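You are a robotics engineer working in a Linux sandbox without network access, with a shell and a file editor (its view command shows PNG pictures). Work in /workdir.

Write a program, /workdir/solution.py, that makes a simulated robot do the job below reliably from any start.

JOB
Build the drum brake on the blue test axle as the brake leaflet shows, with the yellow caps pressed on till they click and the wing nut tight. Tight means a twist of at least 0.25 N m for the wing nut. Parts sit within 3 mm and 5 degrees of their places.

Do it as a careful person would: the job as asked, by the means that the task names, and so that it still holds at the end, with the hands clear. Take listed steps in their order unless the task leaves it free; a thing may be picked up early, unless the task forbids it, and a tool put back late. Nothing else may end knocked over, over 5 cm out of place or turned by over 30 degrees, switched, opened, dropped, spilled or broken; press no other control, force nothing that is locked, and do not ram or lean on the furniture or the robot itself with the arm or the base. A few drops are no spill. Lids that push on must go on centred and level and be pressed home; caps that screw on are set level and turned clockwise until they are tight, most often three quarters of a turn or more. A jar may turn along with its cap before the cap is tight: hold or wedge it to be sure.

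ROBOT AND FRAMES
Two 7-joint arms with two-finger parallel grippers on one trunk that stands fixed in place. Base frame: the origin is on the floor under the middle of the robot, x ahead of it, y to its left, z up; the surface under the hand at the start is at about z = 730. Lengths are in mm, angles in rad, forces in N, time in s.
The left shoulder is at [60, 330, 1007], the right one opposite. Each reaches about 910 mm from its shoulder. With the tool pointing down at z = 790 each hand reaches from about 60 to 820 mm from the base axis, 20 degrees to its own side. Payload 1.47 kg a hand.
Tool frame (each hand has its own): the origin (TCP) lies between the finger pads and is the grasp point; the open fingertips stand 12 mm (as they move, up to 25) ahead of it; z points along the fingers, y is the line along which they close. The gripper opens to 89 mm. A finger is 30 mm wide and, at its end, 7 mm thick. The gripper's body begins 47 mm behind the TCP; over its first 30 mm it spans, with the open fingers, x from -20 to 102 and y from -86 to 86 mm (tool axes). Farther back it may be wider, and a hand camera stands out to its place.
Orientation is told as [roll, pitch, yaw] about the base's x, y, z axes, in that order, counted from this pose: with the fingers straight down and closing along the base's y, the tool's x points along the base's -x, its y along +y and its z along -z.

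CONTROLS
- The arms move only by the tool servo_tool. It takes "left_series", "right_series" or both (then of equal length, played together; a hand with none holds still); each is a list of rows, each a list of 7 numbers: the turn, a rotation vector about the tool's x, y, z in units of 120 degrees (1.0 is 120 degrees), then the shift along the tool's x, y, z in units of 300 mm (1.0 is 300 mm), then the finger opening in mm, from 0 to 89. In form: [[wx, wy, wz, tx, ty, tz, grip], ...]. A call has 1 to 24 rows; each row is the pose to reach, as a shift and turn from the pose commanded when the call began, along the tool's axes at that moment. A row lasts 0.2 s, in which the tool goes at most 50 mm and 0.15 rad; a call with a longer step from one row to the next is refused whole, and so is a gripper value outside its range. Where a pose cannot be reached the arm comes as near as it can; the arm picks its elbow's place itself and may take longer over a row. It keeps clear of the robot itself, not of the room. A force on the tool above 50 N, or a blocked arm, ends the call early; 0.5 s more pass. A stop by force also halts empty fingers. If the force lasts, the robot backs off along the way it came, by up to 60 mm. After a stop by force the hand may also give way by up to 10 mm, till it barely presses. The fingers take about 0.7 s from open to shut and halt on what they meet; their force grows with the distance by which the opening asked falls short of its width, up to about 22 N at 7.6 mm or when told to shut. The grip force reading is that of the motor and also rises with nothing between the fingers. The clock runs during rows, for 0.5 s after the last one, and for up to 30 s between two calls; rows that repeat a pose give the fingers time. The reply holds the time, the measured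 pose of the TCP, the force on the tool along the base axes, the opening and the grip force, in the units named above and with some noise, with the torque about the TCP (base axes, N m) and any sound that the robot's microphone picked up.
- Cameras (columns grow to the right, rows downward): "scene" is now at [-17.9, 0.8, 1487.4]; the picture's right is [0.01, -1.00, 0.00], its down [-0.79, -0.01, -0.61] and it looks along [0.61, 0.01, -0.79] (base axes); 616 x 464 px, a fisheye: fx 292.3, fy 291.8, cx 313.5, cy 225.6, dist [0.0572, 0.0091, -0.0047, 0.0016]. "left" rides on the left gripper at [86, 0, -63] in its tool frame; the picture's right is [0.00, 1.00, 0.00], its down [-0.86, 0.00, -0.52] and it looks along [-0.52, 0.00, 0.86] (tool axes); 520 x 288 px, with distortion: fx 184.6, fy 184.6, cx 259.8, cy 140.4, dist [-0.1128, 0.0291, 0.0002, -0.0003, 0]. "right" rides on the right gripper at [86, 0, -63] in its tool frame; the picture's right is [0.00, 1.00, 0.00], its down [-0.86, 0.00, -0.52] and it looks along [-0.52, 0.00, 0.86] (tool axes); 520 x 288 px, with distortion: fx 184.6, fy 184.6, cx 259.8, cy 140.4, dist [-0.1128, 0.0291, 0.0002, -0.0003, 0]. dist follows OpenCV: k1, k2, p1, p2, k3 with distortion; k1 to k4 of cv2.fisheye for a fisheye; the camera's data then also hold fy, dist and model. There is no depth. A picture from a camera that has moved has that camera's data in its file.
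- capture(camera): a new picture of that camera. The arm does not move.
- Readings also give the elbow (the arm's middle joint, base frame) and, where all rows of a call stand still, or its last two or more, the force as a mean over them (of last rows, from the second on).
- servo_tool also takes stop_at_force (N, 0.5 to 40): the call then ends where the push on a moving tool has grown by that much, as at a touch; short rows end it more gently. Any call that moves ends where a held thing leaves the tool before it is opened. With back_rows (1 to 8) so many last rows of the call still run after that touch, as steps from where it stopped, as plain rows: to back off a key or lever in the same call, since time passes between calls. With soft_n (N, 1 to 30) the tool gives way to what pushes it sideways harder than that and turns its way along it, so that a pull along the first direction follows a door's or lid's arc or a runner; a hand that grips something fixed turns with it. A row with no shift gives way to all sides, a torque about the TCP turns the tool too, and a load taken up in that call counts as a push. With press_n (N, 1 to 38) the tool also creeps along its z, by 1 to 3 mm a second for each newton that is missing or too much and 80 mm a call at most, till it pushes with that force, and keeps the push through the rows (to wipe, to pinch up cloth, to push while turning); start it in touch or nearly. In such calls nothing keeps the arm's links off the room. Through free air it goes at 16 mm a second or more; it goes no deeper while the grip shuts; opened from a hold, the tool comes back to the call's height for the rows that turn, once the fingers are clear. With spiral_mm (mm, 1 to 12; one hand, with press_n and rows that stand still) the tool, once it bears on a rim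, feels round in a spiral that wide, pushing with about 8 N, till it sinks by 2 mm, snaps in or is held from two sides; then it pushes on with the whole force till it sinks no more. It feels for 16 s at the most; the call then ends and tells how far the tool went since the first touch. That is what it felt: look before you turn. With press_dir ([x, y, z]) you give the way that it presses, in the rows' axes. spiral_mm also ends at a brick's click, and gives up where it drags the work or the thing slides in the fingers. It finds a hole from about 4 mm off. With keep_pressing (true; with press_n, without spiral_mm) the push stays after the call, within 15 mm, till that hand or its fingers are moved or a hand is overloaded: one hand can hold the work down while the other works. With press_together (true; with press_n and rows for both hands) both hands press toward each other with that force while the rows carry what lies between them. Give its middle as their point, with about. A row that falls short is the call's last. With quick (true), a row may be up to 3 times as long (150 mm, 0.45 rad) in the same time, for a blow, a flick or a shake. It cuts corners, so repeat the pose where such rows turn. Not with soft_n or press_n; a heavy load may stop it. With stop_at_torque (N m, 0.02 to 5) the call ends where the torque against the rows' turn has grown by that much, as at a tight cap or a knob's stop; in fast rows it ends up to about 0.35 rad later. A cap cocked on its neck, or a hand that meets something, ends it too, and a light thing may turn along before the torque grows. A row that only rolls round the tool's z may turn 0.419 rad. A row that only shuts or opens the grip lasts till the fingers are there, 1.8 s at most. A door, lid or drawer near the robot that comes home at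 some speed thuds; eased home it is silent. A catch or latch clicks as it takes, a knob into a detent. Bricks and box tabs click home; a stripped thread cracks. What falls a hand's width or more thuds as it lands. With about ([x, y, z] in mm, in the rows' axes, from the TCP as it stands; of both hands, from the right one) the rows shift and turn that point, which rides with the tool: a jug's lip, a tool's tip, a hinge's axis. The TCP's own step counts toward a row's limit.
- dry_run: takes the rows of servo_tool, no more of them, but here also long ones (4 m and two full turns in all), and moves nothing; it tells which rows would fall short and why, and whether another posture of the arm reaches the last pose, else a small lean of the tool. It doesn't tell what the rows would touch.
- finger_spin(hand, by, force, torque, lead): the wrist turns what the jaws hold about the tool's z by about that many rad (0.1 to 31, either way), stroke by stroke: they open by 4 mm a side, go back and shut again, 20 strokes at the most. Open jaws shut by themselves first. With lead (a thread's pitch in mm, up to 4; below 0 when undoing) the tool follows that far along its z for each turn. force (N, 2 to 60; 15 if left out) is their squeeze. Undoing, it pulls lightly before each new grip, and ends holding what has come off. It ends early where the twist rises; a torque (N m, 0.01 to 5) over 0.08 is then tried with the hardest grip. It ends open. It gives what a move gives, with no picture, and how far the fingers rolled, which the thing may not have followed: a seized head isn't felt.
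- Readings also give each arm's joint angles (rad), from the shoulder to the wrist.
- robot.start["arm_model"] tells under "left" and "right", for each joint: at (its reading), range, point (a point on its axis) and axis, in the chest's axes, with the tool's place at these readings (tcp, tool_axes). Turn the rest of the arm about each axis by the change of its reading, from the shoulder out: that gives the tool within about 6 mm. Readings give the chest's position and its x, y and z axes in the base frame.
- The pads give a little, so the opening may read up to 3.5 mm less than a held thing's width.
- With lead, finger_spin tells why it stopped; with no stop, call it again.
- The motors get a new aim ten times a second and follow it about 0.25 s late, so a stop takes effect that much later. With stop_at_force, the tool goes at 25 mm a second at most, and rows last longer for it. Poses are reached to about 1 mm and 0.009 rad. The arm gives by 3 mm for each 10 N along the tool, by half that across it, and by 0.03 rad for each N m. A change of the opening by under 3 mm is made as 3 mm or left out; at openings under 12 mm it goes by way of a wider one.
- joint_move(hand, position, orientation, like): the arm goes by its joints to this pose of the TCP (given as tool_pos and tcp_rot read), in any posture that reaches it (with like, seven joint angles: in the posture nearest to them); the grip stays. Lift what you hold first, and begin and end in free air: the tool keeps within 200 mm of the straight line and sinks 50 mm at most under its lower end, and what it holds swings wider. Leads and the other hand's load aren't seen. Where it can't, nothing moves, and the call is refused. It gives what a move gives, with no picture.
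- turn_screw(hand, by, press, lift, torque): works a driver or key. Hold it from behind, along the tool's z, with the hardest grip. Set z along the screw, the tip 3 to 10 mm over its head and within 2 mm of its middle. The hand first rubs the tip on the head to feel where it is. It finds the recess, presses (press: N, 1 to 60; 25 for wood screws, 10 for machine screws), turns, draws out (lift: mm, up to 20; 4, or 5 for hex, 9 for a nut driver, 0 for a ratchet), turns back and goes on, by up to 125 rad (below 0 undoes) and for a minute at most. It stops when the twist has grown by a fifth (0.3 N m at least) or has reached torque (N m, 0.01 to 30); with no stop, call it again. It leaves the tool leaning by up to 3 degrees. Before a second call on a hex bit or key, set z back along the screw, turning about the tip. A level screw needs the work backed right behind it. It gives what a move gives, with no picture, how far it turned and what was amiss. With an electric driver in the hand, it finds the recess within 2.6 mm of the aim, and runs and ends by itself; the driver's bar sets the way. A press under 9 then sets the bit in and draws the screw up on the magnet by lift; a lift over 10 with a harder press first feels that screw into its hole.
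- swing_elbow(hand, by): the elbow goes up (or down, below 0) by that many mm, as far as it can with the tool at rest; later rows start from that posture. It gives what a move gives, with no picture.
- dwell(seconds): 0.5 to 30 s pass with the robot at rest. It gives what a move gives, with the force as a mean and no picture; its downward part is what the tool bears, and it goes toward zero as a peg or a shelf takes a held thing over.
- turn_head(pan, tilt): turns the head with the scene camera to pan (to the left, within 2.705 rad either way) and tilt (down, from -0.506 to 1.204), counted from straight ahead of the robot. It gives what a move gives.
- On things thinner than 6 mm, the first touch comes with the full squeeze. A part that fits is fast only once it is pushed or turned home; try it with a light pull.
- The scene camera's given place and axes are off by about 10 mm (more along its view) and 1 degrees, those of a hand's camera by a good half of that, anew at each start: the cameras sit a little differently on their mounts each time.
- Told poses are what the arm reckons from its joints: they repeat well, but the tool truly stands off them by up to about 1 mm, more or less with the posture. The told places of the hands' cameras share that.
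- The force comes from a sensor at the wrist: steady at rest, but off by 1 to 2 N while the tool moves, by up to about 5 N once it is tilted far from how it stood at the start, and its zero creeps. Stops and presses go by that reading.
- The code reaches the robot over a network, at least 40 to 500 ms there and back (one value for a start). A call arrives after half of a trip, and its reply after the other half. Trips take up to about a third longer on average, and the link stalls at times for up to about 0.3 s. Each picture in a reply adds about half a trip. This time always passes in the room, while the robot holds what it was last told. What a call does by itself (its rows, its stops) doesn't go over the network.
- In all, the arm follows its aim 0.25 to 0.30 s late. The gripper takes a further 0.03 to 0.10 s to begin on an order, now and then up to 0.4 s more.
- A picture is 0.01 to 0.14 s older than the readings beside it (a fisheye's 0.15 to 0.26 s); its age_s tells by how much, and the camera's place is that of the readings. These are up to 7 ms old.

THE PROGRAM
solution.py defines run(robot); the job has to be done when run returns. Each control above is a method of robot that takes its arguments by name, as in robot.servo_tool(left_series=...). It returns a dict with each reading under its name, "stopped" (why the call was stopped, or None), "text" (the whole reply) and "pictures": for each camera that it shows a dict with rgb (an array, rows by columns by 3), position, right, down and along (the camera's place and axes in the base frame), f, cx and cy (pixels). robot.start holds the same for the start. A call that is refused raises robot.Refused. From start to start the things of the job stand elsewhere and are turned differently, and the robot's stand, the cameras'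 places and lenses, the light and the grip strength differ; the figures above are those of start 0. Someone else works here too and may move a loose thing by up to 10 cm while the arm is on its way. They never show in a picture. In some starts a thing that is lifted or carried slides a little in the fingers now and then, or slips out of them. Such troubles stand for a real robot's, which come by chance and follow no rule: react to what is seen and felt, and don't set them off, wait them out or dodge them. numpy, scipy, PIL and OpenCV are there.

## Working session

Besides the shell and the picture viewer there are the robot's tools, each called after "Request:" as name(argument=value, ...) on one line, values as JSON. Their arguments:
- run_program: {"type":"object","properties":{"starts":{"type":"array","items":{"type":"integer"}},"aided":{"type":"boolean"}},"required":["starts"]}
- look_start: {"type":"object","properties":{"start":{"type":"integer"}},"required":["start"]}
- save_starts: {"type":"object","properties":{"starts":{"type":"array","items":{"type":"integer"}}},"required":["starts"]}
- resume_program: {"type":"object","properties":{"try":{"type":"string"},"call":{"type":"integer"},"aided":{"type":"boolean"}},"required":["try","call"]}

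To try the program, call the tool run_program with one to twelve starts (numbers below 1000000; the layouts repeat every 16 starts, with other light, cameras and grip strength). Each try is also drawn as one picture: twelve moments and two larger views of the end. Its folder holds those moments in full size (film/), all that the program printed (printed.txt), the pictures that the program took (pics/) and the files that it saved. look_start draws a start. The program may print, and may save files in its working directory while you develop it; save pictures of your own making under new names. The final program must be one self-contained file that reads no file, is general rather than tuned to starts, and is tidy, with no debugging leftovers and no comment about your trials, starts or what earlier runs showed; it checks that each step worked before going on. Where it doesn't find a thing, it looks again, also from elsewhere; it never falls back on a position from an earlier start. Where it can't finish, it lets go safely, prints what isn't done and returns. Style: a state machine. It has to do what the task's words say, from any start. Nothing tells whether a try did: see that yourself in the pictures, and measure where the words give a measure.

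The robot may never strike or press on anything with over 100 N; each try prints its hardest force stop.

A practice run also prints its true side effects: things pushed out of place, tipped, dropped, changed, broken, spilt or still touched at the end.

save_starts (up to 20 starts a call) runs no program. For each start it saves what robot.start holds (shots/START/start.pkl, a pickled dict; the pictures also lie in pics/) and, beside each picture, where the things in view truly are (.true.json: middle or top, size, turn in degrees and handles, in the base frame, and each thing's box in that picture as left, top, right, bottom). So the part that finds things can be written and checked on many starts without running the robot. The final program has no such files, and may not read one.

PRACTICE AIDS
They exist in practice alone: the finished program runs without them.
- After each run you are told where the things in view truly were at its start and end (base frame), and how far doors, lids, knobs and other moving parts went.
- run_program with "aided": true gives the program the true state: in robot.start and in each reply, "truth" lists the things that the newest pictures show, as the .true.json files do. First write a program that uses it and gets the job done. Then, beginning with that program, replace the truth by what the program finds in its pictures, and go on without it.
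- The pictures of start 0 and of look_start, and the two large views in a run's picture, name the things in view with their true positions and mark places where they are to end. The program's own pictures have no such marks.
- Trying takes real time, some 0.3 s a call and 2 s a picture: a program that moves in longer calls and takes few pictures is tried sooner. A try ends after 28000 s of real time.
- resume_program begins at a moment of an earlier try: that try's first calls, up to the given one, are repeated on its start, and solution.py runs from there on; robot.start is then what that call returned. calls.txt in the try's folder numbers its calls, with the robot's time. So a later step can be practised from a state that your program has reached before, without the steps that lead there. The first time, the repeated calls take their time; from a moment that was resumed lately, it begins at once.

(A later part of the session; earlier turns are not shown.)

```bash
cd /workdir/dev; cat p30_camera.py p35_base.py
```

```text
# ---------------------------------------------------------------------------
# The gripper, as boxes in the tool's frame.
# ---------------------------------------------------------------------------

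LENS = pose([86, 0, -63], Rotation.from_matrix([[0, -0.8556, -0.5177], [1, 0, 0], [0, -0.5177, 0.8556]]).as_matrix())
SIGHT = unit(LENS[:3, :3] @ [0, -0.18, 1])
STEEP = math.atan2(-SIGHT[0], SIGHT[2])
WIDE = 89.0


def fingertip(opening):
    """How far the fingertips stand ahead of the TCP."""
    return math.sqrt(55 ** 2 - (opening / 2 - 9) ** 2) - 29.9


def finger_boxes(opening):
    tip, pad = fingertip(opening), opening / 2
    layers = ((15, 0, 6.5, 0, 8), (16, 0, 13.3, 8, 41), (16, 0, 20, 41, 48), (16, 0, 27, 48, 55),
              (18, -5, 34, 55, 58), (18, -5, 41, 58, 75))
    return np.array([[(-x, min(side * (pad + y0), side * (pad + y1)), tip - z1),
                      (x, max(side * (pad + y0), side * (pad + y1)), tip - z0)]
                     for x, y0, y1, z0, z1 in layers for side in (-1, 1)])


BODY_BOXES = np.array([[(-24, -52, -110), (30, 52, -46.5)], [(30, -24, -110), (104, 24, -62)],
                       [(-50, -55, -300), (70, 55, -110)]], float)


def box_corners(boxes):
    return np.stack([boxes[:, [i, j, k], [0, 1, 2]] for i in (0, 1) for j in (0, 1) for k in (0, 1)], 1)


# ---------------------------------------------------------------------------
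# Pictures and model fitting.
# ---------------------------------------------------------------------------

BINS = 8
EDGE_WORTH = 12.0
COOL, RUDDY = np.float32([-0.48, 0.88, 0]), np.float32([0.88, 0.48, 0])


def tenths(values):
    return np.rint(10 * values).astype(np.int8)


def bin_of(normals):
    return np.rint(np.arctan2(normals[:, 1], normals[:, 0]) * BINS / PI).astype(int) % BINS


class Picture:
    def __init__(self, data, hand=None):
        self.hand = hand
        self.opening = hand.width if hand else None
        self.told = pose(data['position'], Rotation.from_matrix(
            np.column_stack([data['right'], data['down'], data['along']])).as_matrix())
        self.focal = np.array([data['f'], data.get('fy', data['f'])], float)
        self.centre = np.array([data['cx'], data['cy']], float)
        self.dist = np.array(data['dist'], float)
        self.rgb = cv2.GaussianBlur(np.asarray(data['rgb'], np.float32), (0, 0), 0.6)
        self.size = np.array(self.rgb.shape[1::-1])

    def logs(self):
        """For each pixel: how red, how blue and how bright it is, as logarithms."""
        r, g, b = np.moveaxis(np.log(self.rgb + 4), 2, 0)
        return np.dstack([r - g, b - g, g])

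    def colours(self):
        """The logs as they differ from those of the wood nearby, which takes out the cast of sun and shade."""
        colours = self.logs() - (self.hand.wood if self.hand else wood_colour([self]))
        cool, ruddy = colours @ COOL, colours @ RUDDY
        wood = np.float32((np.abs(cool + 0.02) < 0.16) & (np.abs(ruddy - 0.015) < 0.06) & (colours[..., 2] > -0.7))
        cast = cv2.GaussianBlur(cool * wood, (0, 0), 9) / (cv2.GaussianBlur(wood, (0, 0), 9) + 0.08)
        return colours - cast[..., None] * COOL

    @property
    def camera(self):
        return self.told @ self.hand.mount if self.hand else self.told

    @property
    def eye(self):
        return self.camera[:3, 3]

    @property
    def tool(self):
        return self.told @ inv(LENS)

    def pixels(self, local):
        """Where points given in the axes of a hand's camera show."""
        k1, k2, p1, p2, _ = self.dist
        depth = np.maximum(local[..., 2], 1.0)
        x, y = local[..., 0] / depth, local[..., 1] / depth
        r2 = np.minimum(x * x + y * y, 6.0)
        gain = 1 + k1 * r2 + k2 * r2 * r2
        return self.centre + self.focal * np.stack([x * gain + 2 * p1 * x * y + p2 * (r2 + 2 * x * x),
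                                                    y * gain + 2 * p2 * x * y + p1 * (r2 + 2 * y * y)], -1)

    @cached_property
    def tones(self):
        """For each material, the log of how likely it is to give each pixel, in tenths."""
        red, blue, bright = cv2.split(self.colours())
        likely = np.full((len(TONES), *bright.shape), 0.15, np.float32)
        for layer, streaks in zip(likely, TONES.values()):
            for start, end, width, level, spread, share in streaks:
                u, v, du, dv = red - start[0], blue - start[1], end[0] - start[0], end[1] - start[1]
                along = np.clip((u * du + v * dv) / (du * du + dv * dv), 0, 1)
                miss = ((u - along * du) ** 2 + (v - along * dv) ** 2) / width ** 2 + ((bright - level) / spread) ** 2
                layer += share / (2 * PI * width * spread * (math.hypot(du, dv) + 2.5 * width)) * np.exp(-0.5 * np.minimum(miss, 40))
        return tenths(np.log(likely))

    @cached_property
    def contrasts(self):
        """For each of the BINS directions, what an edge across it is worth near each pixel, in tenths."""
        dx, dy = (cv2.Sobel(self.rgb, cv2.CV_32F, *order, scale=1 / 8) for order in ((1, 0), (0, 1)))
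        xx, xy, yy = (dx * dx).sum(2), (dx * dy).sum(2), (dy * dy).sum(2)
        layers = []
        for angle in np.arange(BINS) * PI / BINS:
            c, s = math.cos(angle), math.sin(angle)
            power = c * c * xx + 2 * c * s * xy + s * s * yy
            layer = power / (power + 50) * (power / (xx + yy + 1e-3)) ** 4
            layers.append(cv2.GaussianBlur(cv2.dilate(layer, np.ones((3, 3))), (0, 0), 0.8) - 0.5 * cv2.blur(layer, (15, 15)))
        return tenths(EDGE_WORTH * (np.array(layers) - 0.3))

    def project(self, points):
        return self.pixels(apply(inv(self.camera), points))

    def rays(self, pixels):
        plain = ((np.asarray(pixels, float) - self.centre) / self.focal).reshape(-1, 1, 2)
        if self.hand:
            flat = cv2.undistortPointsIter(plain, np.eye(3), self.dist, None, None, (cv2.TERM_CRITERIA_COUNT, 30, 0))
        else:
            flat = cv2.fisheye.undistortPoints(plain, np.eye(3), self.dist)
        return unit(np.c_[flat[:, 0], np.ones(len(flat))] @ self.camera[:3, :3].T)

    def on_level(self, pixels, z):
        rays = self.rays(pixels)
        return self.eye + rays * ((z - self.eye[2]) / np.minimum(rays[:, 2:], -0.05))

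    @cached_property
    def unmasked(self):
        """The pixels that the hand's own fingers leave free."""
        mask = np.zeros(self.rgb.shape[:2], np.uint8)
        mask[2:-2, 2:-2] = 1
        for corners in box_corners(finger_boxes(self.opening) + [[-0.5], [0.5]]):
            outline = self.project(apply(self.tool, corners))
            cv2.fillConvexPoly(mask, cv2.convexHull(np.rint(outline).astype(np.int32)), 0)
        return mask > 0

    def lookup(self, image, pixels):
        cells = np.clip(np.rint(pixels).astype(int), 0, self.size - 1)
        return image[cells[..., 1], cells[..., 0]]

    def sees(self, pixels):
        return self.lookup(self.unmasked, pixels)

    def shows(self, points):
        """Which points of the room lie in the picture and clear of the fingers."""
        return self.sees(self.project(points)) & ((points - self.eye) @ self.camera[:3, 2] > 20)

    def hidden(self, points, things):
        hidden = np.zeros(len(points), bool)
        for shape, T in things:
            back = inv(T)
            hidden[~hidden] = shape.hides(apply(back, points[~hidden]), apply(back, self.eye))
        return hidden

    def outline(self, shape, T, others=()):
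        """The edges of a thing that show in this picture: points and directions in its own frame."""
        points, tangents = shape.outline(apply(inv(T), self.eye))
        world = apply(T, points)
        shown = self.shows(world)
        shown[shown] = ~self.hidden(world[shown], others)
        return points[shown], tangents[shown]

    def across(self, T, points, tangents):
        """The pixels of edge points, the edges' normals there and their lengths in pixels for each mm."""
        pixels = self.project(apply(T, points))
        along = (self.project(apply(T, points + 0.1 * tangents)) - pixels) * 10
        return pixels, unit(along) @ [[0, 1], [-1, 0]], np.linalg.norm(along, axis=1)

    def nearest_edges(self, pixels, normals, reach):
        """How far along each normal the likeliest edge lies, and how clear it is."""
        steps = np.arange(-reach - 1, reach + 1.01, 0.25)
        line = pixels[:, None] + steps[:, None] * normals[:, None]
        side = (normals @ [[0, 1], [-1, 0]])[:, None]
        profile = sum(cv2.remap(self.rgb, (line + k * side).astype(np.float32), None, cv2.INTER_LINEAR,
                                borderMode=cv2.BORDER_REPLICATE) for k in (-1, 0, 1)) / 3
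        slope = np.linalg.norm(profile[:, 4:] - profile[:, :-4], axis=2)
        before, here, after, steps = slope[:, :-2], slope[:, 1:-1], slope[:, 2:], steps[3:-3]
        merit = np.where((here >= before) & (here > after), here / (here + 8) * np.exp(-2 * (steps / reach) ** 2), 0)
        best = np.arange(len(pixels)), merit.argmax(1)
        a, b, c = before[best], here[best], after[best]
        offset = steps[best[1]] + 0.25 * np.clip(0.5 * (a - c) / np.minimum(a - 2 * b + c, -1e-6), -1, 1)
        return offset, np.where(merit[best] > 0, b * b / (b * b + 36), 0)


def wood_colour(pictures):
    logs = np.vstack([picture.logs()[::3, ::3].reshape(-1, 3) for picture in pictures])
    warmth = logs[:, 0] - logs[:, 1]
    bright = logs[:, 2] > np.percentile(logs[:, 2], 95) - 1
    return np.median(logs[bright & (warmth > 0.2) & (warmth < 0.95)], 0)


def twist(vector):
    return pose(vector[:3], turn(vector[3:]))


def untwist(T):
    return np.r_[T[:3, 3], turn_vector(T[:3, :3])]


MOUNT_SPREAD = np.array([6, 6, 12, 0.015, 0.015, 0.015])
EDGE_WEIGHT = 1.0


def fit(shape, T, pictures, spread, others=(), reaches=(3, 2, 1.5, 1.5), frame=None, calibrate=None):
    """Moves a thing's pose till its edges lie on those of the pictures.

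    spread tells how far it may shift along and turn about the axes of frame (by default the room's, at the
    thing's middle).  With calibrate, that hand's camera mount is fitted along with it."""
    frame = pose(apply(T, shape.middle)) if frame is None else frame
    held, change = inv(frame) @ T, np.eye(4)
    stiffness = 1 / np.r_[spread, MOUNT_SPREAD] ** 2
    free = 12 if calibrate else 6
    for step, reach in enumerate(reaches):
        pivot = frame @ change
        T = pivot @ held
        if step % 2 == 0:
            outlines = [picture.outline(shape, T, others) for picture in pictures]
        normal = np.diag(stiffness)
        pull = -stiffness * np.r_[untwist(change), untwist(calibrate.mount if calibrate else np.eye(4))]
        for picture, (points, tangents) in zip(pictures, outlines):
            if len(points) < 4:
                continue
            pixels, normals, length = picture.across(T, points, tangents)
            offset, weight = picture.nearest_edges(pixels, normals, reach)
            weight *= EDGE_WEIGHT * np.minimum(1, length * shape.step / 2) / (1 + (2.5 * offset / reach) ** 2)
            local = apply(inv(picture.camera) @ T, points)
            gain = np.column_stack([((picture.pixels(local + 0.01 * axis) - pixels) * normals).sum(1) * 100
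                                    for axis in np.eye(3)])
            own = gain @ picture.camera[:3, :3].T @ pivot[:3, :3]
            slopes = np.hstack([own, np.cross(apply(held, points), own), -gain, -np.cross(local, gain)])
            normal += slopes.T @ (slopes * weight[:, None])
            pull += slopes.T @ (weight * offset)
        move = np.linalg.solve(normal[:free, :free], pull[:free])
        change = change @ twist(move[:6])
        if calibrate:
            calibrate.mount = calibrate.mount @ twist(move[6:])
    return frame @ change @ held


# ---------------------------------------------------------------------------
# Finding the blue base, which also serves to calibrate the hands' cameras.
# ---------------------------------------------------------------------------

FOOT = Shape(SHAPES['base'].solids[0], step=4.0)
LEVEL = np.array([1, 1, 0.01, 1e-4, 1e-4, 1])


def blue_patches(picture):
    """The blue patches of about the base's size, the best first: pose and outline in the picture."""
    red, blue, _ = np.moveaxis(picture.colours(), 2, 0)
    mask = cv2.morphologyEx((blue - red > 0.72).astype(np.uint8), cv2.MORPH_CLOSE, np.ones((3, 3)))
    found = []
    for contour in cv2.findContours(mask, cv2.RETR_EXTERNAL, cv2.CHAIN_APPROX_NONE)[0]:
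        if cv2.contourArea(contour) > 60:
            points = picture.on_level(contour[:, 0], TABLE + 8)
            middle, sides, angle = cv2.minAreaRect(points[:, :2].astype(np.float32))
            misfit = abs(math.log(max(sides) / 152)) + abs(math.log((min(sides) + 1) / 114))
            if misfit < 1.0 and 150 < middle[0] < 900 and abs(middle[1]) < 700:
                found.append((misfit, pose([*middle, TABLE], rz(rad(angle + 90 * (sides[1] > sides[0])))), contour))
    return [entry[1:] for entry in sorted(found, key=lambda entry: entry[0])]


def edge_match(shape, T, pictures, others=(), reach=1.0):
    """The share of a thing's edges that the pictures bear out, and the length of those in view in pixels."""
    met = total = 0.0
    for picture in pictures:
        points, tangents = picture.outline(shape, T, others)
        if len(points):
            pixels, normals, length = picture.across(T, points, tangents)
            offset, weight = picture.nearest_edges(pixels, normals, reach + 0.5)
            met += (weight * length / (1 + (offset / reach) ** 4)).sum() * shape.step
            total += length.sum() * shape.step
    return met / max(total, 1), total


def calibrate(hand, pictures, near):
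    """Fits the base and the hand's camera mount to views from all round; gives the axle's frame or None."""
    hand.mount, hand.wood = np.eye(4), wood_colour(pictures)
    guesses, stencils = [], []
    for picture in pictures:
        for T, contour in blue_patches(picture):
            if np.linalg.norm(T[:3, 3] - near) < 70:
                stencil = copy.copy(picture)
                stencil.rgb = cv2.GaussianBlur(cv2.fillConvexPoly(np.zeros_like(picture.rgb), cv2.convexHull(contour),
                                                                  (200, 200, 200)), (0, 0), 1.0)
                guesses.append(T)
                stencils.append(stencil)
                break
    if len(guesses) < 3:
        return None
    yaws = np.array([heading(T[:, 0]) for T in guesses])
    usual = np.angle(np.exp(2j * yaws).sum()) / 2
    rough = pose(np.median([T[:3, 3] for T in guesses], 0), rz(usual + np.median(wrap(yaws - usual, PI))))
    centring = pose(-FOOT.middle * [1, 1, 0])
    rough = fit(FOOT, rough @ centring, stencils, LEVEL * [20, 20, 1, 1, 1, 0.2], reaches=(25, 18, 12, 8, 5, 3),
                calibrate=hand) @ inv(centring)
    base = SHAPES['base']
    T = max((rough @ pose(R=rz(a)) @ centring for a in (0, PI)),
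            key=lambda T: edge_match(base, T, pictures, reach=2.5)[0])
    T = fit(base, T, pictures, LEVEL * [5, 5, 1, 1, 1, 0.05], reaches=(3, 3, 2, 2, 1.5, 1.5, 1.2, 1.2), calibrate=hand)
    return T if edge_match(base, T, pictures)[0] > 0.4 else None
```

```bash
cd /workdir/dev; cat p40_find.py
```

```text
# ---------------------------------------------------------------------------
# The table top, and finding parts on it.
# ---------------------------------------------------------------------------

def disc(cells):
    return cv2.getStructuringElement(cv2.MORPH_ELLIPSE, (2 * cells + 1,) * 2)


def level_grid(low, high, step):
    return np.dstack(np.meshgrid(*[np.arange(a, b + 0.01, step) for a, b in zip(low, high)], indexing='ij'))


def at_height(xy, z):
    return np.concatenate([xy, np.full((*xy.shape[:-1], 1), z)], -1)


class Ground:
    """A map of the table top, with the leaflet and whatever else stands on it that is no part of the job."""
    CELL = 4.0

    def __init__(self, pictures, axle):
        self.low = axle[:2, 3] - [340, 540]
        self.xy = level_grid(self.low, axle[:2, 3] + [420, 540], self.CELL)
        points = at_height(self.xy, TABLE)
        seen, plain, redness, white = np.zeros((4, *points.shape[:2]))
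        for picture in pictures:
            shown = picture.shows(points) & (unit(picture.eye - points)[..., 2] > 0.6)
            red, blue, bright = np.moveaxis(picture.lookup(picture.colours(), picture.project(points)), 2, 0)
            wood = shown & (np.hypot(red - 0.02, blue) < 0.11) & (bright > -0.9)
            seen += shown
            plain += wood
            redness += wood * (RUDDY[0] * red + RUDDY[1] * blue)
            white += shown & (np.hypot(red + 0.13, blue - 0.25) < 0.08) & (bright > -0.1)
        bare = cv2.morphologyEx((plain > 0.25 * seen).astype(np.uint8), cv2.MORPH_OPEN, disc(2))
        self.bare, self.redness = bare.astype(float), bare * redness / np.maximum(plain, 1)
        labels = ndimage.label(bare)[0]
        top = labels == np.bincount(labels[bare > 0]).argmax()
        self.table = cv2.fillConvexPoly(np.zeros_like(bare), cv2.convexHull(np.argwhere(top)[:, ::-1].astype(np.int32)), 1) > 0
        behind = (self.xy[..., 0] > axle[0, 3] + 120) & self.table.any(0)
        solid = (self.table | behind) & (bare == 0) & (np.linalg.norm(self.xy - axle[:2, 3], axis=2) > 112)
        labels = ndimage.label(cv2.morphologyEx(solid.astype(np.uint8), cv2.MORPH_OPEN, disc(2)))[0]
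        self.heights = np.zeros(bare.shape)
        for number, box in enumerate(ndimage.find_objects(labels), 1):
            patch = labels == number
            if max(span.stop - span.start for span in box) * self.CELL > 200:
                paper = white[patch].sum() > 0.2 * seen[patch].sum() or not self.table[patch].all() and behind[patch].all()
                ramp = np.minimum(270, 15 + 1.8 * self.CELL * np.cumsum(patch, 0))
                self.heights[patch] = ramp[patch] if paper else 80
        self.clutter = np.c_[self.xy.reshape(-1, 2), TABLE + self.heights.ravel()][self.heights.ravel() > 0]
        self.clear = ndimage.distance_transform_edt(self.table & (self.heights == 0)) * self.CELL
        self.foreign = ndimage.binary_dilation(self.heights > 0, iterations=2)

    def lookup(self, layer, points):
        cells = np.clip(np.rint((points[..., :2] - self.low) / self.CELL).astype(int), 0, np.array(layer.shape) - 1)
        return layer[cells[..., 0], cells[..., 1]]


def find_board(ground, pictures, others):
    """The parts board is a little redder than the table round it."""
    def mean_over(mask):
        total, count = (cv2.filter2D(layer, -1, mask / mask.sum(), borderType=cv2.BORDER_CONSTANT)
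                        for layer in (ground.redness, ground.bare))
        return np.where(count > 0.45, total / np.maximum(count, 0.01), np.nan)

    board, guesses = SHAPES['board'], []
    for yaw in np.radians(np.arange(0, 180, 5)):
        beyond = (np.abs(level_grid((-180, -180), (180, 180), ground.CELL) @ rz(yaw)[:2, :2]) - board.high[:2]).max(2)
        contrast = np.nan_to_num(mean_over((beyond < 0) & (beyond > -30)) - mean_over((beyond > 0) & (beyond < 30)))
        guesses.append((contrast.max(), pose([*ground.xy.reshape(-1, 2)[contrast.argmax()], TABLE], rz(yaw))))
    guess = max(guesses, key=lambda entry: entry[0])[1]
    views = best_views(pictures, guess[:3, 3], 6)
    found = [fit(board, guess @ pose(R=rz(a)), views, LEVEL * [9, 9, 1, 1, 1, 0.1], others, (7, 5, 4, 3, 2, 1.5)) for a in (0, PI)]
    match, T = max(((edge_match(board, T, views, others)[0], T) for T in found), key=lambda entry: entry[0])
    return T if match > 0.25 else None


def best_views(pictures, point, most):
    """The nearest pictures that show a point."""
    ring = point + 12 * np.array([[0, 0, 0], [1, 0, 0], [-1, 0, 0], [0, 1, 0], [0, -1, 0]])
    return sorted((picture for picture in pictures if picture.shows(ring).all()),
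                  key=lambda picture: np.linalg.norm(picture.eye - point))[:most]


@cache
def pixel_rays(size, focal, centre, dist):
    pixels = np.dstack(np.meshgrid(np.arange(size[0]), np.arange(size[1]))).astype(np.float32)
    flat = cv2.undistortPoints(((pixels - centre) / focal).reshape(-1, 1, 2), np.eye(3), np.array(dist))
    return at_height(flat.reshape(pixels.shape), 1).astype(np.float32)


GREYS = [1, 2]
FAMILIES = [GREYS, [3, 4], [5]]


class Clues:
    """What a picture shows beyond the things that are known."""
    FAR = 4000.0

    def __init__(self, picture, things, ground):
        self.picture = picture
        keys = np.full(picture.rgb.shape[:2], self.FAR * 8, np.float32)
        for shape, T in things:
            points, normals, tones = shape.skin
            world = apply(T, points)
            shown = picture.shows(world) & (((picture.eye - world) * (normals @ T[:3, :3].T)).sum(1) > 0)
            if shown.any():
                distance, own = np.linalg.norm(world[shown] - picture.eye, axis=1), np.full_like(keys, self.FAR * 8)
                np.minimum.at(own, tuple(np.rint(picture.project(world[shown])).astype(int).T[::-1]),
                              (np.rint(distance) * 8 + tones[shown]).astype(np.float32))
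                gap = 1.3 * shape.step * picture.focal[0] / np.percentile(distance, 25)
                keys = np.minimum(keys, cv2.erode(own, disc(math.ceil(0.6 * gap))))
        self.depth, labels = np.divmod(keys.astype(np.int16), 8)
        rays = pixel_rays(*map(tuple, (picture.size, picture.focal, picture.centre, picture.dist))) @ picture.camera[:3, :3].T
        floor = picture.eye + rays * ((TABLE - picture.eye[2]) / np.minimum(rays[..., 2:], -0.05))
        tones, behind = picture.tones, self.depth == self.FAR
        usual = np.where(behind & (ground.lookup(ground.clear, floor) < 6), tones[GREYS].max(0), -20)
        present = np.array([cv2.dilate((labels == tone).view(np.uint8), disc(2)) > 0 for tone in range(len(TONES))])
        present[GREYS] |= present[-1] & present[0]
        usual = np.maximum(usual, np.where(present, tones, -20).max(0))
        self.valid = picture.unmasked & ~(behind & ground.lookup(ground.foreign, floor))
        self.maps = np.concatenate([np.clip(tones - usual, -25, 25), picture.contrasts]) * self.valid
        best = np.maximum(tones.max(0) - 10, usual + 7)
        self.odd = np.dstack([(tones[family].max(0) > best) & self.valid for family in FAMILIES])
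        known = np.zeros((BINS, *keys.shape), np.uint8)
        for shape, T in things:
            points, tangents, real = shape.lines(apply(inv(T), picture.eye))
            real &= self.open(apply(T, points), 5)
            pixels, normals, _ = picture.across(T, points[real], tangents[real])
            known[(bin_of(normals), *np.rint(pixels).astype(int).T[::-1])] = 1
        old = np.array([cv2.dilate(layer, disc(2)) for layer in known | np.roll(known, 1, 0) | np.roll(known, -1, 0)]) > 0
        self.maps[len(TONES):][old] = 0
        self.old = np.packbits(old, 0, 'little')[0]

    def open(self, points, slack):
        """Which points show in the picture with no known thing before them."""
        picture = self.picture
        return picture.shows(points) & (np.linalg.norm(points - picture.eye, axis=-1)
                                        < picture.lookup(self.depth, picture.project(points)) + slack)

    def scan(self, shape, turns, places):
        """A rough score for each turn of a shape with its middle at each of the places, which lie close together."""
        picture, centre = self.picture, places.mean(0)
        shifts = np.rint(picture.project(places) - picture.project(centre)).astype(int)
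        middle = np.rint(picture.project(centre)).astype(int)
        reach = np.abs(picture.project(centre + shape.radius * np.vstack([np.eye(3), -np.eye(3)])) - middle).max()
        half = int(1.5 * reach + np.abs(shifts).max() + 2)
        pixels = middle + level_grid((-half, -half), (half, half), 1).astype(int).swapaxes(0, 1)
        inside = np.clip(pixels, 0, picture.size - 1)
        window = self.maps[:, inside[..., 1], inside[..., 0]].astype(np.float32)
        window *= picture.lookup(self.depth, pixels) > np.linalg.norm(centre - picture.eye) - shape.radius - 12
        side, scores = 2 * half + 1, []
        offsets, which = np.unique(shifts @ [1, side], return_inverse=True)
        for R in turns:
            points, tangents, lengths, spots, tones, areas = shape.aspect((picture.eye - centre) @ R)
            T = pose(centre, R)
            edge, normals, _ = picture.across(T, points, tangents)
            cells = np.rint(np.vstack([edge, picture.project(apply(T, spots))])).astype(int) - middle + half
            index = np.r_[len(TONES) + bin_of(normals), tones] * side * side + cells @ [1, side]
            scores.append(np.float32(np.r_[lengths, areas] / 10) @ window.take(index[:, None] + offsets, mode='clip'))
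        return np.array(scores)[:, which]

    def weigh(self, shape, T):
        """The score of one pose, and the most that it could be."""
        picture, T = self.picture, T @ pose(shape.middle)
        points, tangents, lengths, spots, tones, areas = shape.aspect(apply(inv(T), picture.eye))
        pixels, normals, _ = picture.across(T, points, tangents)
        offset, weight = picture.nearest_edges(pixels, normals, 1.5)
        u, v = np.clip(np.rint(pixels).astype(int), 0, picture.size - 1).T
        lengths = lengths * (self.open(apply(T, points), 6) & self.valid[v, u] & (self.old[v, u] >> bin_of(normals) & 1 == 0))
        u, v = np.clip(np.rint(picture.project(apply(T, spots))).astype(int), 0, picture.size - 1).T
        areas = areas * (self.open(apply(T, spots), 6) & self.valid[v, u])
        met = lengths @ (weight / (1 + offset ** 4))
        return np.array([EDGE_WORTH * (met - 0.35 * lengths.sum()) + areas @ self.maps[tones, v, u] / 10, met, lengths.sum()])


def grounded(shape, T, things):
    """The pose of a part that rests close to a level face, put right down on it."""
    points = apply(T, shape.points)
    bottom = points[:, 2].min()
    feet, levels = points[points[:, 2] < bottom + 0.4, :2], [TABLE] if bottom < TABLE + 3.5 else []
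    for other, at in things:
        faces = apply(at, other.skin[0][other.skin[1] @ at[2, :3] > 0.999])
        faces = faces[(np.abs(faces[:, 2] - bottom) < 3.5) & (np.linalg.norm(faces[:, :2] - feet.mean(0), axis=1) < shape.radius)]
        levels += list(faces[np.linalg.norm(faces[:, None, :2] - feet, axis=2).min(1) < 2.5, 2])
    return shifted(T, UP * (np.median(levels) - bottom)) if levels else T


class Find(namedtuple('Find', 'score match kind T')):
    @property
    def convincing(self):
        return self.match > 0.42 and self.score > 12 * self.kind.shape.radius


class Finder:
    """Tells where parts lie, from a set of pictures."""
    LEVELS = TABLE + np.array([3, 8, 13, 19, 26, 34, 41, 50, 59, 68, 80, 93])

    def __init__(self, pictures, things, ground):
        self.pictures, self.things, self.ground = pictures, things, ground
        self.known = np.vstack([apply(T, shape.skin[0]) for shape, T in things])
        self.clues = cache(lambda picture: Clues(picture, things, ground))

    def clouds(self, low, high):
        """Clouds of points in a stretch of the table that most views show as something new, each with its tones."""
        xy = level_grid(low, high, 3.0)
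        points = np.stack([at_height(xy, z) for z in self.LEVELS], 2)
        under = np.full(xy.shape[:2], TABLE)
        cells = np.rint((self.known[:, :2] - low) / 3).astype(int)
        inside = ((cells >= 0) & (cells < under.shape)).all(1)
        np.maximum.at(under, tuple(cells[inside].T), self.known[inside, 2])
        over = ndimage.binary_dilation(self.ground.table, iterations=6) & ~self.ground.foreign
        room = self.ground.lookup(over, xy)[..., None] & (self.LEVELS < ndimage.maximum_filter(under, 7)[..., None] + 42)
        seen, odd = np.zeros((*room.shape, 1)), np.zeros((*room.shape, len(FAMILIES)))
        for picture in self.pictures:
            near = room & (np.linalg.norm(xy - picture.eye[:2], axis=2) < 0.95 * (picture.eye[2] - TABLE))[..., None]
            if near.any():
                clues, pixels = self.clues(picture), picture.project(points[near])
                shown = (clues.open(points[near], 3) & picture.lookup(clues.valid, pixels))[:, None]
                seen[near] += shown
                odd[near] += shown & picture.lookup(clues.odd, pixels)
        found = []
        for family, filled in zip(FAMILIES, np.moveaxis((odd >= 2) & (odd > 0.6 * seen), 3, 0)):
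            labels = ndimage.label(ndimage.binary_dilation(filled.any(2)))[0]
            found += [(points[filled & (labels == number)[..., None]], family) for number in range(1, labels.max() + 1)]
        return sorted((entry for entry in found if len(entry[0]) >= 8), key=lambda entry: -len(entry[0]))

    def judge(self, kind, T, views):
        score, met, length = sum(self.clues(view).weigh(kind.shape, T) for view in views)
        return Find(score / len(views), met / max(length, 30), kind, T)

    def refine(self, kind, T, views, reaches=(4, 3, 2, 1.5)):
        """Fits a pose in all ways, then lays the part down level if it rests nearly so."""
        shape = kind.shape
        others = [(other, at) for other, at in self.things
                  if np.linalg.norm(apply(at, other.middle) - apply(T, shape.middle)) < other.radius + shape.radius + 40]
        T = fit(shape, T, views, [3, 3, 3, 0.15, 0.15, 0.15], others, reaches)
        free = self.judge(kind, T, views)
        R = kind.levelled(T[:3, :3])
        if np.abs((shape.skin[0] - shape.middle) @ (R - T[:3, :3]).T).max() > 3.5:
            return free
        T = fit(shape, pose(apply(T, shape.middle) - R @ shape.middle, R), views, [2, 2, 2, 1e-4, 1e-4, 0.1], others, (2, 1.5))
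        level = self.judge(kind, T, views)
        return level if level.score > free.score - 0.06 * abs(free.score) else free

    def tip(self, kind, T, views):
        """Tips a rough pose for as long as that fits better, as the part may lean on something."""
        shape = kind.shape
        R, middle = T[:3, :3], apply(T, shape.middle)
        angle = min(0.25, 5 / shape.radius)
        for _ in range(4):
            turns = [R] + [turn(sign * angle * axis) @ R for axis in np.eye(3) for sign in (-1, 1)]
            places = middle + np.mgrid[-3:3.1:1.5, -3:3.1:1.5, -3:3.1:1.5].reshape(3, -1).T
            scores = sum(self.clues(view).scan(shape, turns, places) for view in views)
            scores[1:] -= 0.02 * abs(scores.max())
            best, place = np.unravel_index(scores.argmax(), scores.shape)
            R, middle = turns[best], places[place]
            if best == 0:
                break
        return pose(middle - R @ shape.middle, R)

    def search(self, kind, low, high, rests, views=None):
        """The best pose for a part whose middle lies between two corners."""
        shape, trials = kind.shape, []
        tiles = np.maximum(1, np.rint((high - low)[:2] / 40)).astype(int)
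        size = (high - low)[:2] / tiles
        for tile in np.ndindex(*tiles):
            xy = level_grid(low[:2] + size * tile, low[:2] + size * tile + size, 2.2 + shape.radius / 40).reshape(-1, 2)
            under = self.known[np.linalg.norm(self.known[:, :2] - xy.mean(0), axis=1) < size.max() / 2 + 0.6 * shape.radius, 2]
            for rest in rests:
                turns, depth = kind.headings(rest), kind.depth(rest)
                floors = np.arange(TABLE, min(under.max(initial=TABLE) + 2, max(high[2] - depth, TABLE + 1)), 4.0)
                floors = floors[floors + depth > min(low[2], floors[-1] + depth - 1)]
                places = np.vstack([at_height(xy, floor + depth) for floor in floors])
                shown = views or best_views(self.pictures, places.mean(0), 4)
                if shown:
                    scores = sum(self.clues(view).scan(shape, turns, places) for view in shown) / len(shown)
                    for k in np.argsort(-scores.max(1))[:3]:
                        trials.append((scores[k].max(), pose(places[scores[k].argmax()] - turns[k] @ shape.middle, turns[k])))
        trials, chosen = sorted(trials, key=lambda trial: -trial[0]), []
        for score, T in trials:
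            if len(chosen) < 3 and score > 0.7 * max(trials[0][0], 1) and all(kind.apart(T, other) > 8 for other in chosen):
                chosen.append(T)
        finds = [self.refine(kind, self.tip(kind, T, shown), shown) for T in chosen
                 for shown in [views or best_views(self.pictures, apply(T, shape.middle), 4)] if shown]
        return max(finds, key=lambda find: find.score, default=None)

    def near(self, kind, T):
        """The best pose for a part that is believed to lie about so."""
        middle, finds = apply(T, kind.shape.middle), [self.refine(kind, T, self.pictures)]
        if kind.shape.radius < 50 or finds[0].match < 0.55:
            finds.append(self.search(kind, middle - 7, middle + 7, kind.rests, self.pictures))
        return max(filter(None, finds), key=lambda find: find.score)

    def explain(self, cloud, kinds):
        """The likeliest part in a cloud.  Small kinds wait while a large one may be in it."""
        low, high = cloud.min(0), cloud.max(0)
        span, finds = np.linalg.norm((high - low)[:2]), []
        kinds = [kind for kind in kinds if span > 0.8 * kind.shape.radius - 8 and len(cloud) > kind.shape.radius ** 2 / 12]
        least = min(span / 4.5, 0.6 * max((kind.shape.radius for kind in kinds), default=0))
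        kinds = [kind for kind in kinds if kind.shape.radius > least]
        for rests in (slice(1), slice(1, None)):
            for kind in kinds:
                play = np.maximum((high - low) / 2 - 0.6 * kind.shape.radius, 6 + 0.15 * kind.shape.radius)
                finds.append(self.search(kind, (low + high) / 2 - play, (low + high) / 2 + play, kind.rests[rests]))
            finds = sorted(filter(None, finds), key=lambda find: -find.score)
            if finds and finds[0].kind.shape.radius > 50 and finds[0].match > 0.55:
                break
        return finds
```

```bash
cd /workdir/dev; cat p50_hand.py p60_plan.py
```

```text
# ---------------------------------------------------------------------------
# One arm with its gripper and camera.
# ---------------------------------------------------------------------------

class Dropped(Exception):
    """The held part has left the fingers."""


class Snag(Exception):
    """A move or a step did not go as planned."""


def lean_of(R):
    """The turn, as a vector, that takes a tool from straight down to where R points it."""
    return unit(np.cross(-UP, R[:, 2])) * math.acos(np.clip(-R[2, 2], -1, 1))


def yaw_of(R):
    return heading(-(turn(-lean_of(R)) @ R)[:, 0])


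def rise(T, boxes, points, floor=TABLE):
    """How far boxes in the frame T must go up to be clear above the floor and the points."""
    corners = apply(T, box_corners(boxes)).reshape(-1, 3)
    low, high = corners.min(0), corners.max(0)
    near = (points[:, 2] > low[2] - 25) & ((points[:, :2] > low[:2]) & (points[:, :2] < high[:2])).all(1)
    local = apply(inv(T), points[near]).astype(np.float32)
    down = np.where(np.abs(T[2, :3]) < 1e-6, 1e-6, -T[2, :3])
    enter, leave = -np.inf, np.inf
    for k in range(3):
        first, last = np.sort(boxes[:, :, k] / down[k], 1).astype(np.float32).T
        start = local[:, k] / np.float32(down[k])
        enter, leave = np.maximum(enter, first[:, None] - start), np.minimum(leave, last[:, None] - start)
    return float(leave[enter < leave].max(initial=max(floor - low[2], -25)))


def grown(boxes, margin):
    return boxes + [[-margin], [margin]]


def cover(points, cell=24):
    """A few boxes that hold all the points between them."""
    columns = np.floor(points[:, :2] / cell).astype(int) @ [1, 1000]
    return np.array([(inside.min(0), inside.max(0)) for column in np.unique(columns) for inside in [points[columns == column]]])


def between(A, B, step, turn_step=0.14):
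    """Poses on the straight way from A to B, without A."""
    shift, spin = B[:3, 3] - A[:3, 3], turn_vector(A[:3, :3].T @ B[:3, :3])
    n = max(1, math.ceil(np.linalg.norm(shift) / step), math.ceil(np.linalg.norm(spin) / turn_step))
    return [pose(A[:3, 3] + shift * k / n, A[:3, :3] @ turn(spin * k / n)) for k in range(1, n + 1)]


class Hand:
    FLANGE, WRIST_OFFSET, ARM = 247.0, 76.0, 649.0
    EASY_POSTURE = [-0.4, -0.8, 0.0, 2.5, 0.0, 1.4, -2.3]

    def __init__(self, robot, side):
        self.robot, self.side = robot, side
        self.sign = 1 if side == 'left' else -1
        self.shoulder = np.array([60.0, 330.0 * self.sign, 1007.0])
        self.home = pose([300, 430 * self.sign, 1020], rz(rad(70 * self.sign)) @ DOWN)
        self.mount, self.wood, self.axle = np.eye(4), None, None
        self.load = self.grasp = self.load_width = None
        self.refused, self.heard, self.idle = [], '', np.zeros((2, 3))
        self.note(robot.start)
        self.aim, self.opening = self.at, min(WIDE, self.width)

    def note(self, reply):
        def reading(name):
            return np.array(reply[f'{self.side}_{name}'], float)

        self.at = pose(reading('tool_pos'), Rotation.from_euler('xyz', reading('tcp_rot')).as_matrix() @ DOWN)
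        self.force, self.torque = reading('wrist_force'), reading('ft_torque')
        self.width, self.joints = float(reading('gripper_width')), reading('joint angles')
        self.heard += str(reply.get('heard') or '')

    @property
    def push(self):
        """The force on the tool, beyond what it bore when it last stood in free air."""
        return self.force - self.idle[0]

    @property
    def wrench(self):
        return self.torque - self.idle[1]

    def look(self):
        return Picture(self.robot.capture(camera=self.side)['pictures'][self.side], self)

    # What the arm can reach.

    def bearing(self, T):
        return heading(T[:3, 3] - self.FLANGE * T[:3, 2] - self.shoulder)

    def wrist_turn(self, T):
        """The last joint's angle: it ends at 0 and at a full turn, where the camera faces the elbow."""
        return (yaw_of(T[:3, :3]) - self.bearing(T)) % (2 * PI)

    def present_turn(self):
        joint = PI + self.sign * self.joints[6]
        return joint + wrap(self.wrist_turn(self.aim) - joint)

    @property
    def twisted(self):
        """Whether the upper arm has wound so far round that the shoulder may run out of travel."""
        return abs(self.joints[2]) > 1.2

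    def slack(self, T):
        """How many mm the arm has to spare at a pose; below 0 where it cannot take it."""
        if any(np.linalg.norm(T[:2, 3] - other[:2, 3]) < 25 and np.trace(T[:3, :3].T @ other[:3, :3]) > 2.93
               for other in self.refused):
            return -1.0
        arm = T[:3, 3] - self.FLANGE * T[:3, 2] - self.shoulder
        along = arm @ T[:3, 2]
        stretch = math.hypot(np.linalg.norm(arm - along * T[:3, 2]) - self.WRIST_OFFSET, along)
        fold = math.atan2(np.linalg.norm(np.cross(arm, T[:3, 2])), along)
        return min(self.ARM - 8 - stretch, stretch - 150, arm[0] - 60, 600 + self.sign * arm[1],
                   200 * (rad(155) - abs(self.wrist_turn(T) - PI)), 200 * (rad(140) - fold), 200 * (fold - rad(25)))

    # Moves.

    def rows(self, poses):
        """The poses as rows for the robot, with turns that run on smoothly past a half turn."""
        rows, last = [], np.zeros(3)
        for T in poses:
            shift, spin = np.split(untwist(inv(self.aim) @ T), 2)
            last = min(spin, spin - 2 * PI * unit(spin), key=lambda option: np.linalg.norm(option - last))
            rows.append([*map(float, last / rad(120)), *map(float, shift / 300), float(self.opening)])
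        return {self.side + '_series': rows}

    def play(self, poses, **options):
        """Goes through the poses; tells whether a stop that was asked for ended it."""
        for first in range(0, len(poses), 24):
            chunk = poses[first:first + 24]
            reply = self.robot.servo_tool(**self.rows(chunk), **options)
            self.note(reply)
            stopped = reply['stopped'] or ''
            self.aim = self.at if stopped else chunk[-1]
            if self.load and ('left the tool' in stopped or self.width < self.load_width - 4.5):
                raise Dropped
            if stopped and 'asked' not in stopped and 'spiral_mm' not in options:
                raise Snag(stopped)
            if stopped:
                return True
        return False

    def move(self, T, step=40.0, rest=0, **options):
        return self.play(between(self.aim, T, step) + [T] * rest, **options)

    def move_by(self, shift, step=40.0, **options):
        return self.move(shifted(self.aim, shift), step, **options)

    def settle(self, T, step=15.0, within=0.6):
        """Goes to a pose in free air and corrects what is left over."""
        self.move(T, step, rest=1)
        for _ in range(3):
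            error, skew = self.at[:3, 3] - T[:3, 3], turn_vector(self.at[:3, :3] @ T[:3, :3].T)
            if np.linalg.norm(error * [1, 1, 0.5]) < within and np.abs(skew).max() < 0.012:
                break
            if np.linalg.norm(error) > 15 or np.linalg.norm(skew) > 0.1:
                self.aim = self.at
                raise Snag('the arm fell short')
            self.aim = pose(T[:3, 3] + np.where(np.abs(error) > 1.5, 1, 0.7) * error,
                            turn(np.where(np.abs(skew) > 0.009, skew, 0)) @ T[:3, :3])
            self.move(T, step, rest=1)
        self.idle = np.array([self.force, self.torque])

    def relax(self):
        """Goes home by the joints, which also sorts out an awkward posture."""
        self.note(self.robot.joint_move(hand=self.side, position=self.home[:3, 3].tolist(), like=self.EASY_POSTURE,
                                        orientation=Rotation.from_matrix(self.home[:3, :3] @ DOWN).as_euler('xyz').tolist()))
        self.aim = self.at

    def lower(self, z, step, force):
        """Goes straight down to a height; tells whether something stopped it on the way."""
        return z < self.aim[2, 3] - 0.1 and self.move_by(UP * (z - self.aim[2, 3]), step, rest=1, stop_at_force=force)

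    def bear_down(self, force, rows, **options):
        """Presses straight down with a force, for the time of so many rows."""
        self.play([self.aim] * rows, press_n=force, press_dir=(-self.aim[2, :3]).tolist(), **options)
        self.aim = self.at

    def set_fingers(self, opening):
        self.opening = opening
        self.play([self.aim] * 3)

    def grip(self, width):
        """Grips with full force; the fingers lengthen as they shut, so they go no farther than that takes."""
        self.set_fingers(width - 12 if width > 25 else 0)

    def boxes(self):
        more = cover(apply(self.grasp, self.load.shape.points)) if self.load else finger_boxes(self.opening)
        return np.vstack([finger_boxes(self.width), BODY_BOXES, more])

    def cruise(self, T, boxes, obstacles):
        """The height at which to pass a place: low with a load, which then has not far to fall."""
        if not self.load:
            return T[2, 3] + max(0, rise(T, boxes, obstacles, TABLE + 40))
        low = shifted(T, UP * (TABLE - T[2, 3]))
        return TABLE + rise(low, boxes, obstacles)

    def route(self, goal, obstacles):
        """Poses that lead up, over the obstacles and down to the goal, with the wrist turning the way it can."""
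        start = self.aim
        ends = [np.r_[T[:3, 3], lean_of(T[:3, :3]), self.bearing(T) + wrist]
                for T, wrist in ((start, self.present_turn()), (goal, self.wrist_turn(goal)))]
        way = ends[1] - ends[0]
        step, margin = (28.0, 9.0) if self.load else (42.0, 14.0)
        n = max(1, math.ceil(np.linalg.norm(way[:3]) / step), math.ceil(np.linalg.norm(way[3:]) / 0.13))
        poses = [pose(v[:3], turn(v[3:6]) @ rz(v[6]) @ DOWN) for v in np.linspace(*ends, n + 1)]
        boxes = grown(self.boxes(), margin)
        heights = ndimage.maximum_filter1d([self.cruise(T, boxes, obstacles) for T in poses], 3)
        heights[[0, -1]] = np.maximum(heights[[0, -1]], [start[2, 3], goal[2, 3]])
        heights = (heights - step * np.abs(np.subtract.outer(range(n + 1), range(n + 1)))).max(1)
        over = [shifted(T, UP * (z - T[2, 3])) for T, z in zip(poses, heights)]
        path = between(start, over[0], step / 2) + [over[0]] if heights[0] > start[2, 3] + 1 else []
        for A, B in zip(over, over[1:]):
            path += between(A, B, 48.0, 0.148)
        return path + ([over[-1]] + between(over[-1], goal, step / 2) if heights[-1] > goal[2, 3] + 1 else [])

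    def can_follow(self, path):
        picks = sorted({*np.linspace(0, len(path) - 1, 12).astype(int)})
        return 'short' not in self.robot.dry_run(**self.rows([path[k] for k in picks]))['text']

    def reach(self, goal, obstacles):
        """Goes over the obstacles to the goal; tells whether the arm could."""
        path = self.route(goal, obstacles)
        if not self.can_follow(path):
            self.refused.append(goal)
            return False
        self.play(path + [goal] * 2)
        error = untwist(inv(goal) @ self.at)
        if np.linalg.norm(error[:3]) > 12 or np.linalg.norm(error[3:]) > 0.1:
            self.aim = self.at
            self.refused.append(goal)
            return False
        return True

    def go(self, goal, obstacles):
        if not self.reach(goal, obstacles):
            raise Snag('out of reach')

    def clear_of(self, T, obstacles, margin):
        """The pose, raised as far as the hand and its load need to be clear."""
        return shifted(T, UP * max(0, rise(T, grown(self.boxes(), margin), obstacles)))

    def sight(self, work, target, distance, obstacles):
        """Pictures of a point in the posture that will work on it, so that the arm's own error drops out."""
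        pictures = []
        for direction in ((0.2, -0.34, 1), (-0.2, -0.34, 1), (0, 0.08, 1)):
            for shortening in (1, 0.5, 0):
                ray = LENS[:3, :3] @ unit(shortening * np.array(direction) + (1 - shortening) * np.array([0, 0.08, 1]))
                T = self.clear_of(pose(target - work[:3, :3] @ (LENS[:3, 3] + distance * ray), work[:3, :3]), obstacles, 15)
                if self.slack(T) > -6 and self.reach(T, obstacles):
                    pictures.append(self.look())
                    break
        if not pictures or not self.can_follow([work]):
            self.refused.append(work)
            raise Snag('out of reach')
        return pictures

    def view(self, target, distance, obstacles, stances):
        """Takes a picture of a point from the cheapest stance that the arm can take, or gives None.

        A stance is a cost, the tool's yaw and its pitch; the pitch STEEP looks straight down."""
        present, boxes, choices = self.present_turn(), grown(self.boxes(), 14.0), []
        for cost, yaw, pitch in stances:
            R = rz(yaw) @ ry(pitch) @ DOWN
            T = pose(target - R @ (LENS[:3, 3] + distance * SIGHT), R)
            slack = self.slack(T)
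            if slack > 0:
                choices.append((cost + 0.25 * abs(self.wrist_turn(T) - present) + 0.02 * max(0, 30 - slack), T))
        tries = 0
        for _, T in sorted(choices, key=lambda choice: choice[0]):
            if tries < 8 and self.slack(T) > 0 and rise(T, boxes, obstacles, TABLE + 30) <= 0:
                tries += 1
                if self.reach(T, obstacles):
                    return self.look()
        return None


# ---------------------------------------------------------------------------
# Choosing a grasp that works both where a part lies and where it is to go.
# ---------------------------------------------------------------------------

Grasp = namedtuple('Grasp', 'tool centre width plain cost')
Plan = namedtuple('Plan', 'cost hand grasp opening twin goal fall release')
MOST_LEAN = rad(69)


@cache
def grasps(kind):
    """All ways to hold a kind of part; tool is the tool's pose in the part's frame."""
    found = []
    for number, (centre, axis, width) in enumerate(kind.grips):
        for y in np.outer((1, -1), axis):
            z = unit(y * y[2] - UP) if abs(y[2]) < 0.99 else np.array([1.0, 0, 0])
            for pitch in np.radians(np.arange(0, 360, 11.25)):
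                R = np.column_stack([np.cross(y, z), y, z]) @ ry(pitch)
                found += [Grasp(pose(centre - R @ [offset, 0, fingertip(width) - bite], R), np.array(centre, float), width,
                                number == 0 and offset == 0, 0.06 * abs(offset) + 0.25 * rank + 0.3 * (number and kind.spins in (1, 2) and kind.name != 'plate'))
                          for offset in (0, -6, 6, -11, 11) for rank, bite in enumerate(kind.bites)]
    return found


def hold_of(shape, grasp):
    """How far inside the rims of both pads a grasp has the part; 0 if the fingers cannot shut on it."""
    local, boxes = apply(inv(grasp.tool), shape.points), finger_boxes(grasp.width + 1.5)
    if ((local[:, None] > boxes[:, 0]) & (local[:, None] < boxes[:, 1])).all(2).any():
        return 0.0
    inside = np.minimum(fingertip(grasp.width) - local[:, 2], 15 - np.abs(local[:, 0]))
    return min(inside[np.abs(side * local[:, 1] - grasp.width / 2) < 3].max(initial=0) for side in (-1, 1))


def hand_boxes(width, opening, margin):
    """The room that the hand takes up while its fingers go from one width to the other."""
    fingers = [finger_boxes(gap) for gap in np.linspace(width, opening, 3)]
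    return np.vstack([np.vstack(fingers) + [[-margin, -margin, 0], [margin, margin, 0.2]], grown(BODY_BOXES, margin)])


def lean(T):
    return math.acos(np.clip(-T[2, 2], -1, 1))


class Planner:
    """Plans for one part, among the points of all other things."""

    def __init__(self, part, hands, obstacles, failed):
        self.part, self.kind, self.hands, self.obstacles, self.failed = part, part.kind, hands, obstacles, failed
        self.own = apply(part.T, part.shape.points)

    def strain(self, hand, T):
        """What a pose costs the arm, or None."""
        slack = min(hand.slack(T), hand.slack(shifted(T, 45 * UP)))
        return None if slack <= 0 or lean(T) > MOST_LEAN else lean(T) + 0.015 * max(0, 40 - slack)

    def opening(self, grasp):
        """How wide the fingers can come down round the part and what that costs, or None."""
        tool, hold = self.part.T @ grasp.tool, hold_of(self.kind.shape, grasp)
        if hold < 1.4:
            return None
        for spare, margin, cost in ((14, 4, 0), (9, 2, 0.4), (6, 0.8, 1.0), (4, 0, 2.0)):
            opening = min(WIDE, grasp.width + spare)
            if (rise(tool, hand_boxes(opening, opening, 0), self.own) <= 0
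                    and rise(tool, hand_boxes(grasp.width, opening, margin), self.obstacles) <= 0):
                return opening, cost + 0.3 * max(0, 4.5 - hold)
        return None

    def picks(self, worth):
        """The grasps that an arm can take where the part lies, the cheapest first; worth adds to their cost."""
        choices = []
        for grasp in grasps(self.kind):
            tool = self.part.T @ grasp.tool
            if lean(tool) < MOST_LEAN and abs(tool[2, 1]) < 0.6:
                lowest = tool[2, 3] + fingertip(grasp.width) * tool[2, 2] - 15 * abs(tool[2, 0])
                extra = worth(grasp) if lowest > TABLE else None
                for hand, bias in self.hands if extra is not None else ():
                    strain = self.strain(hand, tool)
                    if strain is not None:
                        doubt = sum(0.4 * np.allclose(plan.grasp.tool[:3, :3], grasp.tool[:3, :3], atol=0.1) + 0.15
                                    for plan in self.failed if plan.hand is hand)
                        choices.append((grasp.cost + strain + extra + bias + doubt + abs(tool[2, 1]), hand, grasp))
        for cost, hand, grasp in sorted(choices, key=lambda choice: choice[0])[:1500]:
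            room = self.opening(grasp)
            if room:
                yield cost + room[1], hand, grasp, room[0]

    def best(self, worth, finish):
        plans = []
        for number, (cost, hand, grasp, opening) in enumerate(self.picks(worth)):
            plans += [Plan(cost + extra, hand, grasp, opening, *rest) for extra, *rest in finish(hand, grasp)]
            if number > 120 or plans and number > 24:
                break
        return min(plans, key=lambda plan: plan.cost, default=None)

    def to_seat(self, step, seat):
        """A plan that takes the part straight to its seat, or None."""
        kind = self.kind
        twins = [kind.about_middle(R) for R in ([rz(rad(a)) for a in range(0, 360, 15)] if step.name == 'nut' else kind.twins)]

        def worth(grasp):
            least = min(lean(pose(R=flip) @ grasp.tool) for flip in kind.flips)
            return 2 * least if least <= step.lean and (grasp.plain or step.lean > 0.01) else None

        def finish(hand, grasp):
            wrist, choices = hand.wrist_turn(self.part.T @ grasp.tool), []
            for twin in twins:
                tool = seat @ twin @ grasp.tool
                strain, turned = self.strain(hand, tool), hand.wrist_turn(tool)
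                if strain is not None and lean(tool) <= step.lean + 0.01:
                    if step.name != 'nut':
                        choices.append((strain + 0.12 * abs(turned - wrist), twin, tool))
                    elif abs(turned - rad(272)) < rad(20) and all(hand.slack(tool @ pose(R=rz(a))) > 0 for a in (1.5, 3, 4)):
                        choices.append((strain + abs(turned - rad(272)), twin, tool))
            for cost, twin, tool in sorted(choices, key=lambda choice: choice[0])[:8]:
                for spare, margin, extra in ((10, 2, 0), (6, 0.8, 0.4)):
                    release = min(WIDE, grasp.width + spare)
                    fall = max(0, rise(tool, hand_boxes(grasp.width, release, margin), self.obstacles))
                    if fall <= step.fall:
                        yield cost + extra + 0.15 * fall, twin, None, fall, release

        return self.best(worth, finish)

    def to_table(self, spots):
        """A plan that sets the part down on a free spot, to end as nearly upright as the arm can manage, or None."""
        kind, R = self.kind, self.part.T[:3, :3]
        targets = []
        for down in {tuple(np.round(twin @ -rest[2], 2) + 0.0) for rest in kind.rests for twin in kind.twins}:
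            down = unit(np.array(down))
            awry = min(math.acos(np.clip(-(flip @ down)[2], -1, 1)) for flip in kind.flips)
            for short in np.arange(0, kind.topple + 0.01, 0.2):
                for side in np.arange(0, 2 * PI, PI / 8) if short else [0]:
                    up = -resting(down).T @ rz(side) @ rx(short) @ -UP
                    turned = resting(-R @ up) @ R
                    swing = math.acos(np.clip(up @ R[2], -1, 1))
                    if swing < 2 * MOST_LEAN:
                        targets.append((3 * awry + 1.8 * short + 0.3 * swing, turned, kind.depth(turned)))
        costs, turns, depths = map(np.array, zip(*targets))

        @cache
        def corners(width):
            return box_corners(hand_boxes(width, min(WIDE, width + 10), 0)).reshape(-1, 3)

        def options(grasp):
            """For each target, its cost and how far the part has to fall at the end."""
            leans = np.arccos(np.clip(-turns[:, 2] @ grasp.tool[:3, 2], -1, 1))
            lowest = (turns[:, 2] @ (apply(grasp.tool, corners(grasp.width)) - kind.shape.middle).T).min(1)
            falls = np.maximum(0, 0.3 - lowest - depths)
            return np.where((leans < MOST_LEAN) & (falls < 1.5 + 12 * kind.topple), costs + 0.2 * falls + leans, np.inf), falls

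        def worth(grasp):
            least = options(grasp)[0].min()
            return least if np.isfinite(least) else None

        def finish(hand, grasp):
            wrist, (prices, falls), choices = hand.wrist_turn(self.part.T @ grasp.tool), options(grasp), []
            for k in prices.argsort()[:2]:
                for extra, spot in spots if np.isfinite(prices[k]) else ():
                    for yaw in np.radians(np.arange(0, 360, 30)):
                        goal = pose(spot + depths[k] * UP - rz(yaw) @ turns[k] @ kind.shape.middle, rz(yaw) @ turns[k])
                        tool = shifted(goal @ grasp.tool, falls[k] * UP)
                        strain = self.strain(hand, tool)
                        if strain is not None:
                            turning = abs(hand.wrist_turn(tool) - wrist)
                            choices.append((prices[k] - prices.min() + extra + strain + 0.15 * turning, goal, falls[k]))
            release = min(WIDE, grasp.width + 10)
            boxes = hand_boxes(grasp.width, release, 5)
            for cost, goal, fall in sorted(choices, key=lambda choice: choice[0])[:25]:
                if rise(goal @ grasp.tool, boxes, self.obstacles, TABLE - 99) <= fall:
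                    yield cost, np.eye(4), goal, fall, release
                    return

        return self.best(worth, finish)
```

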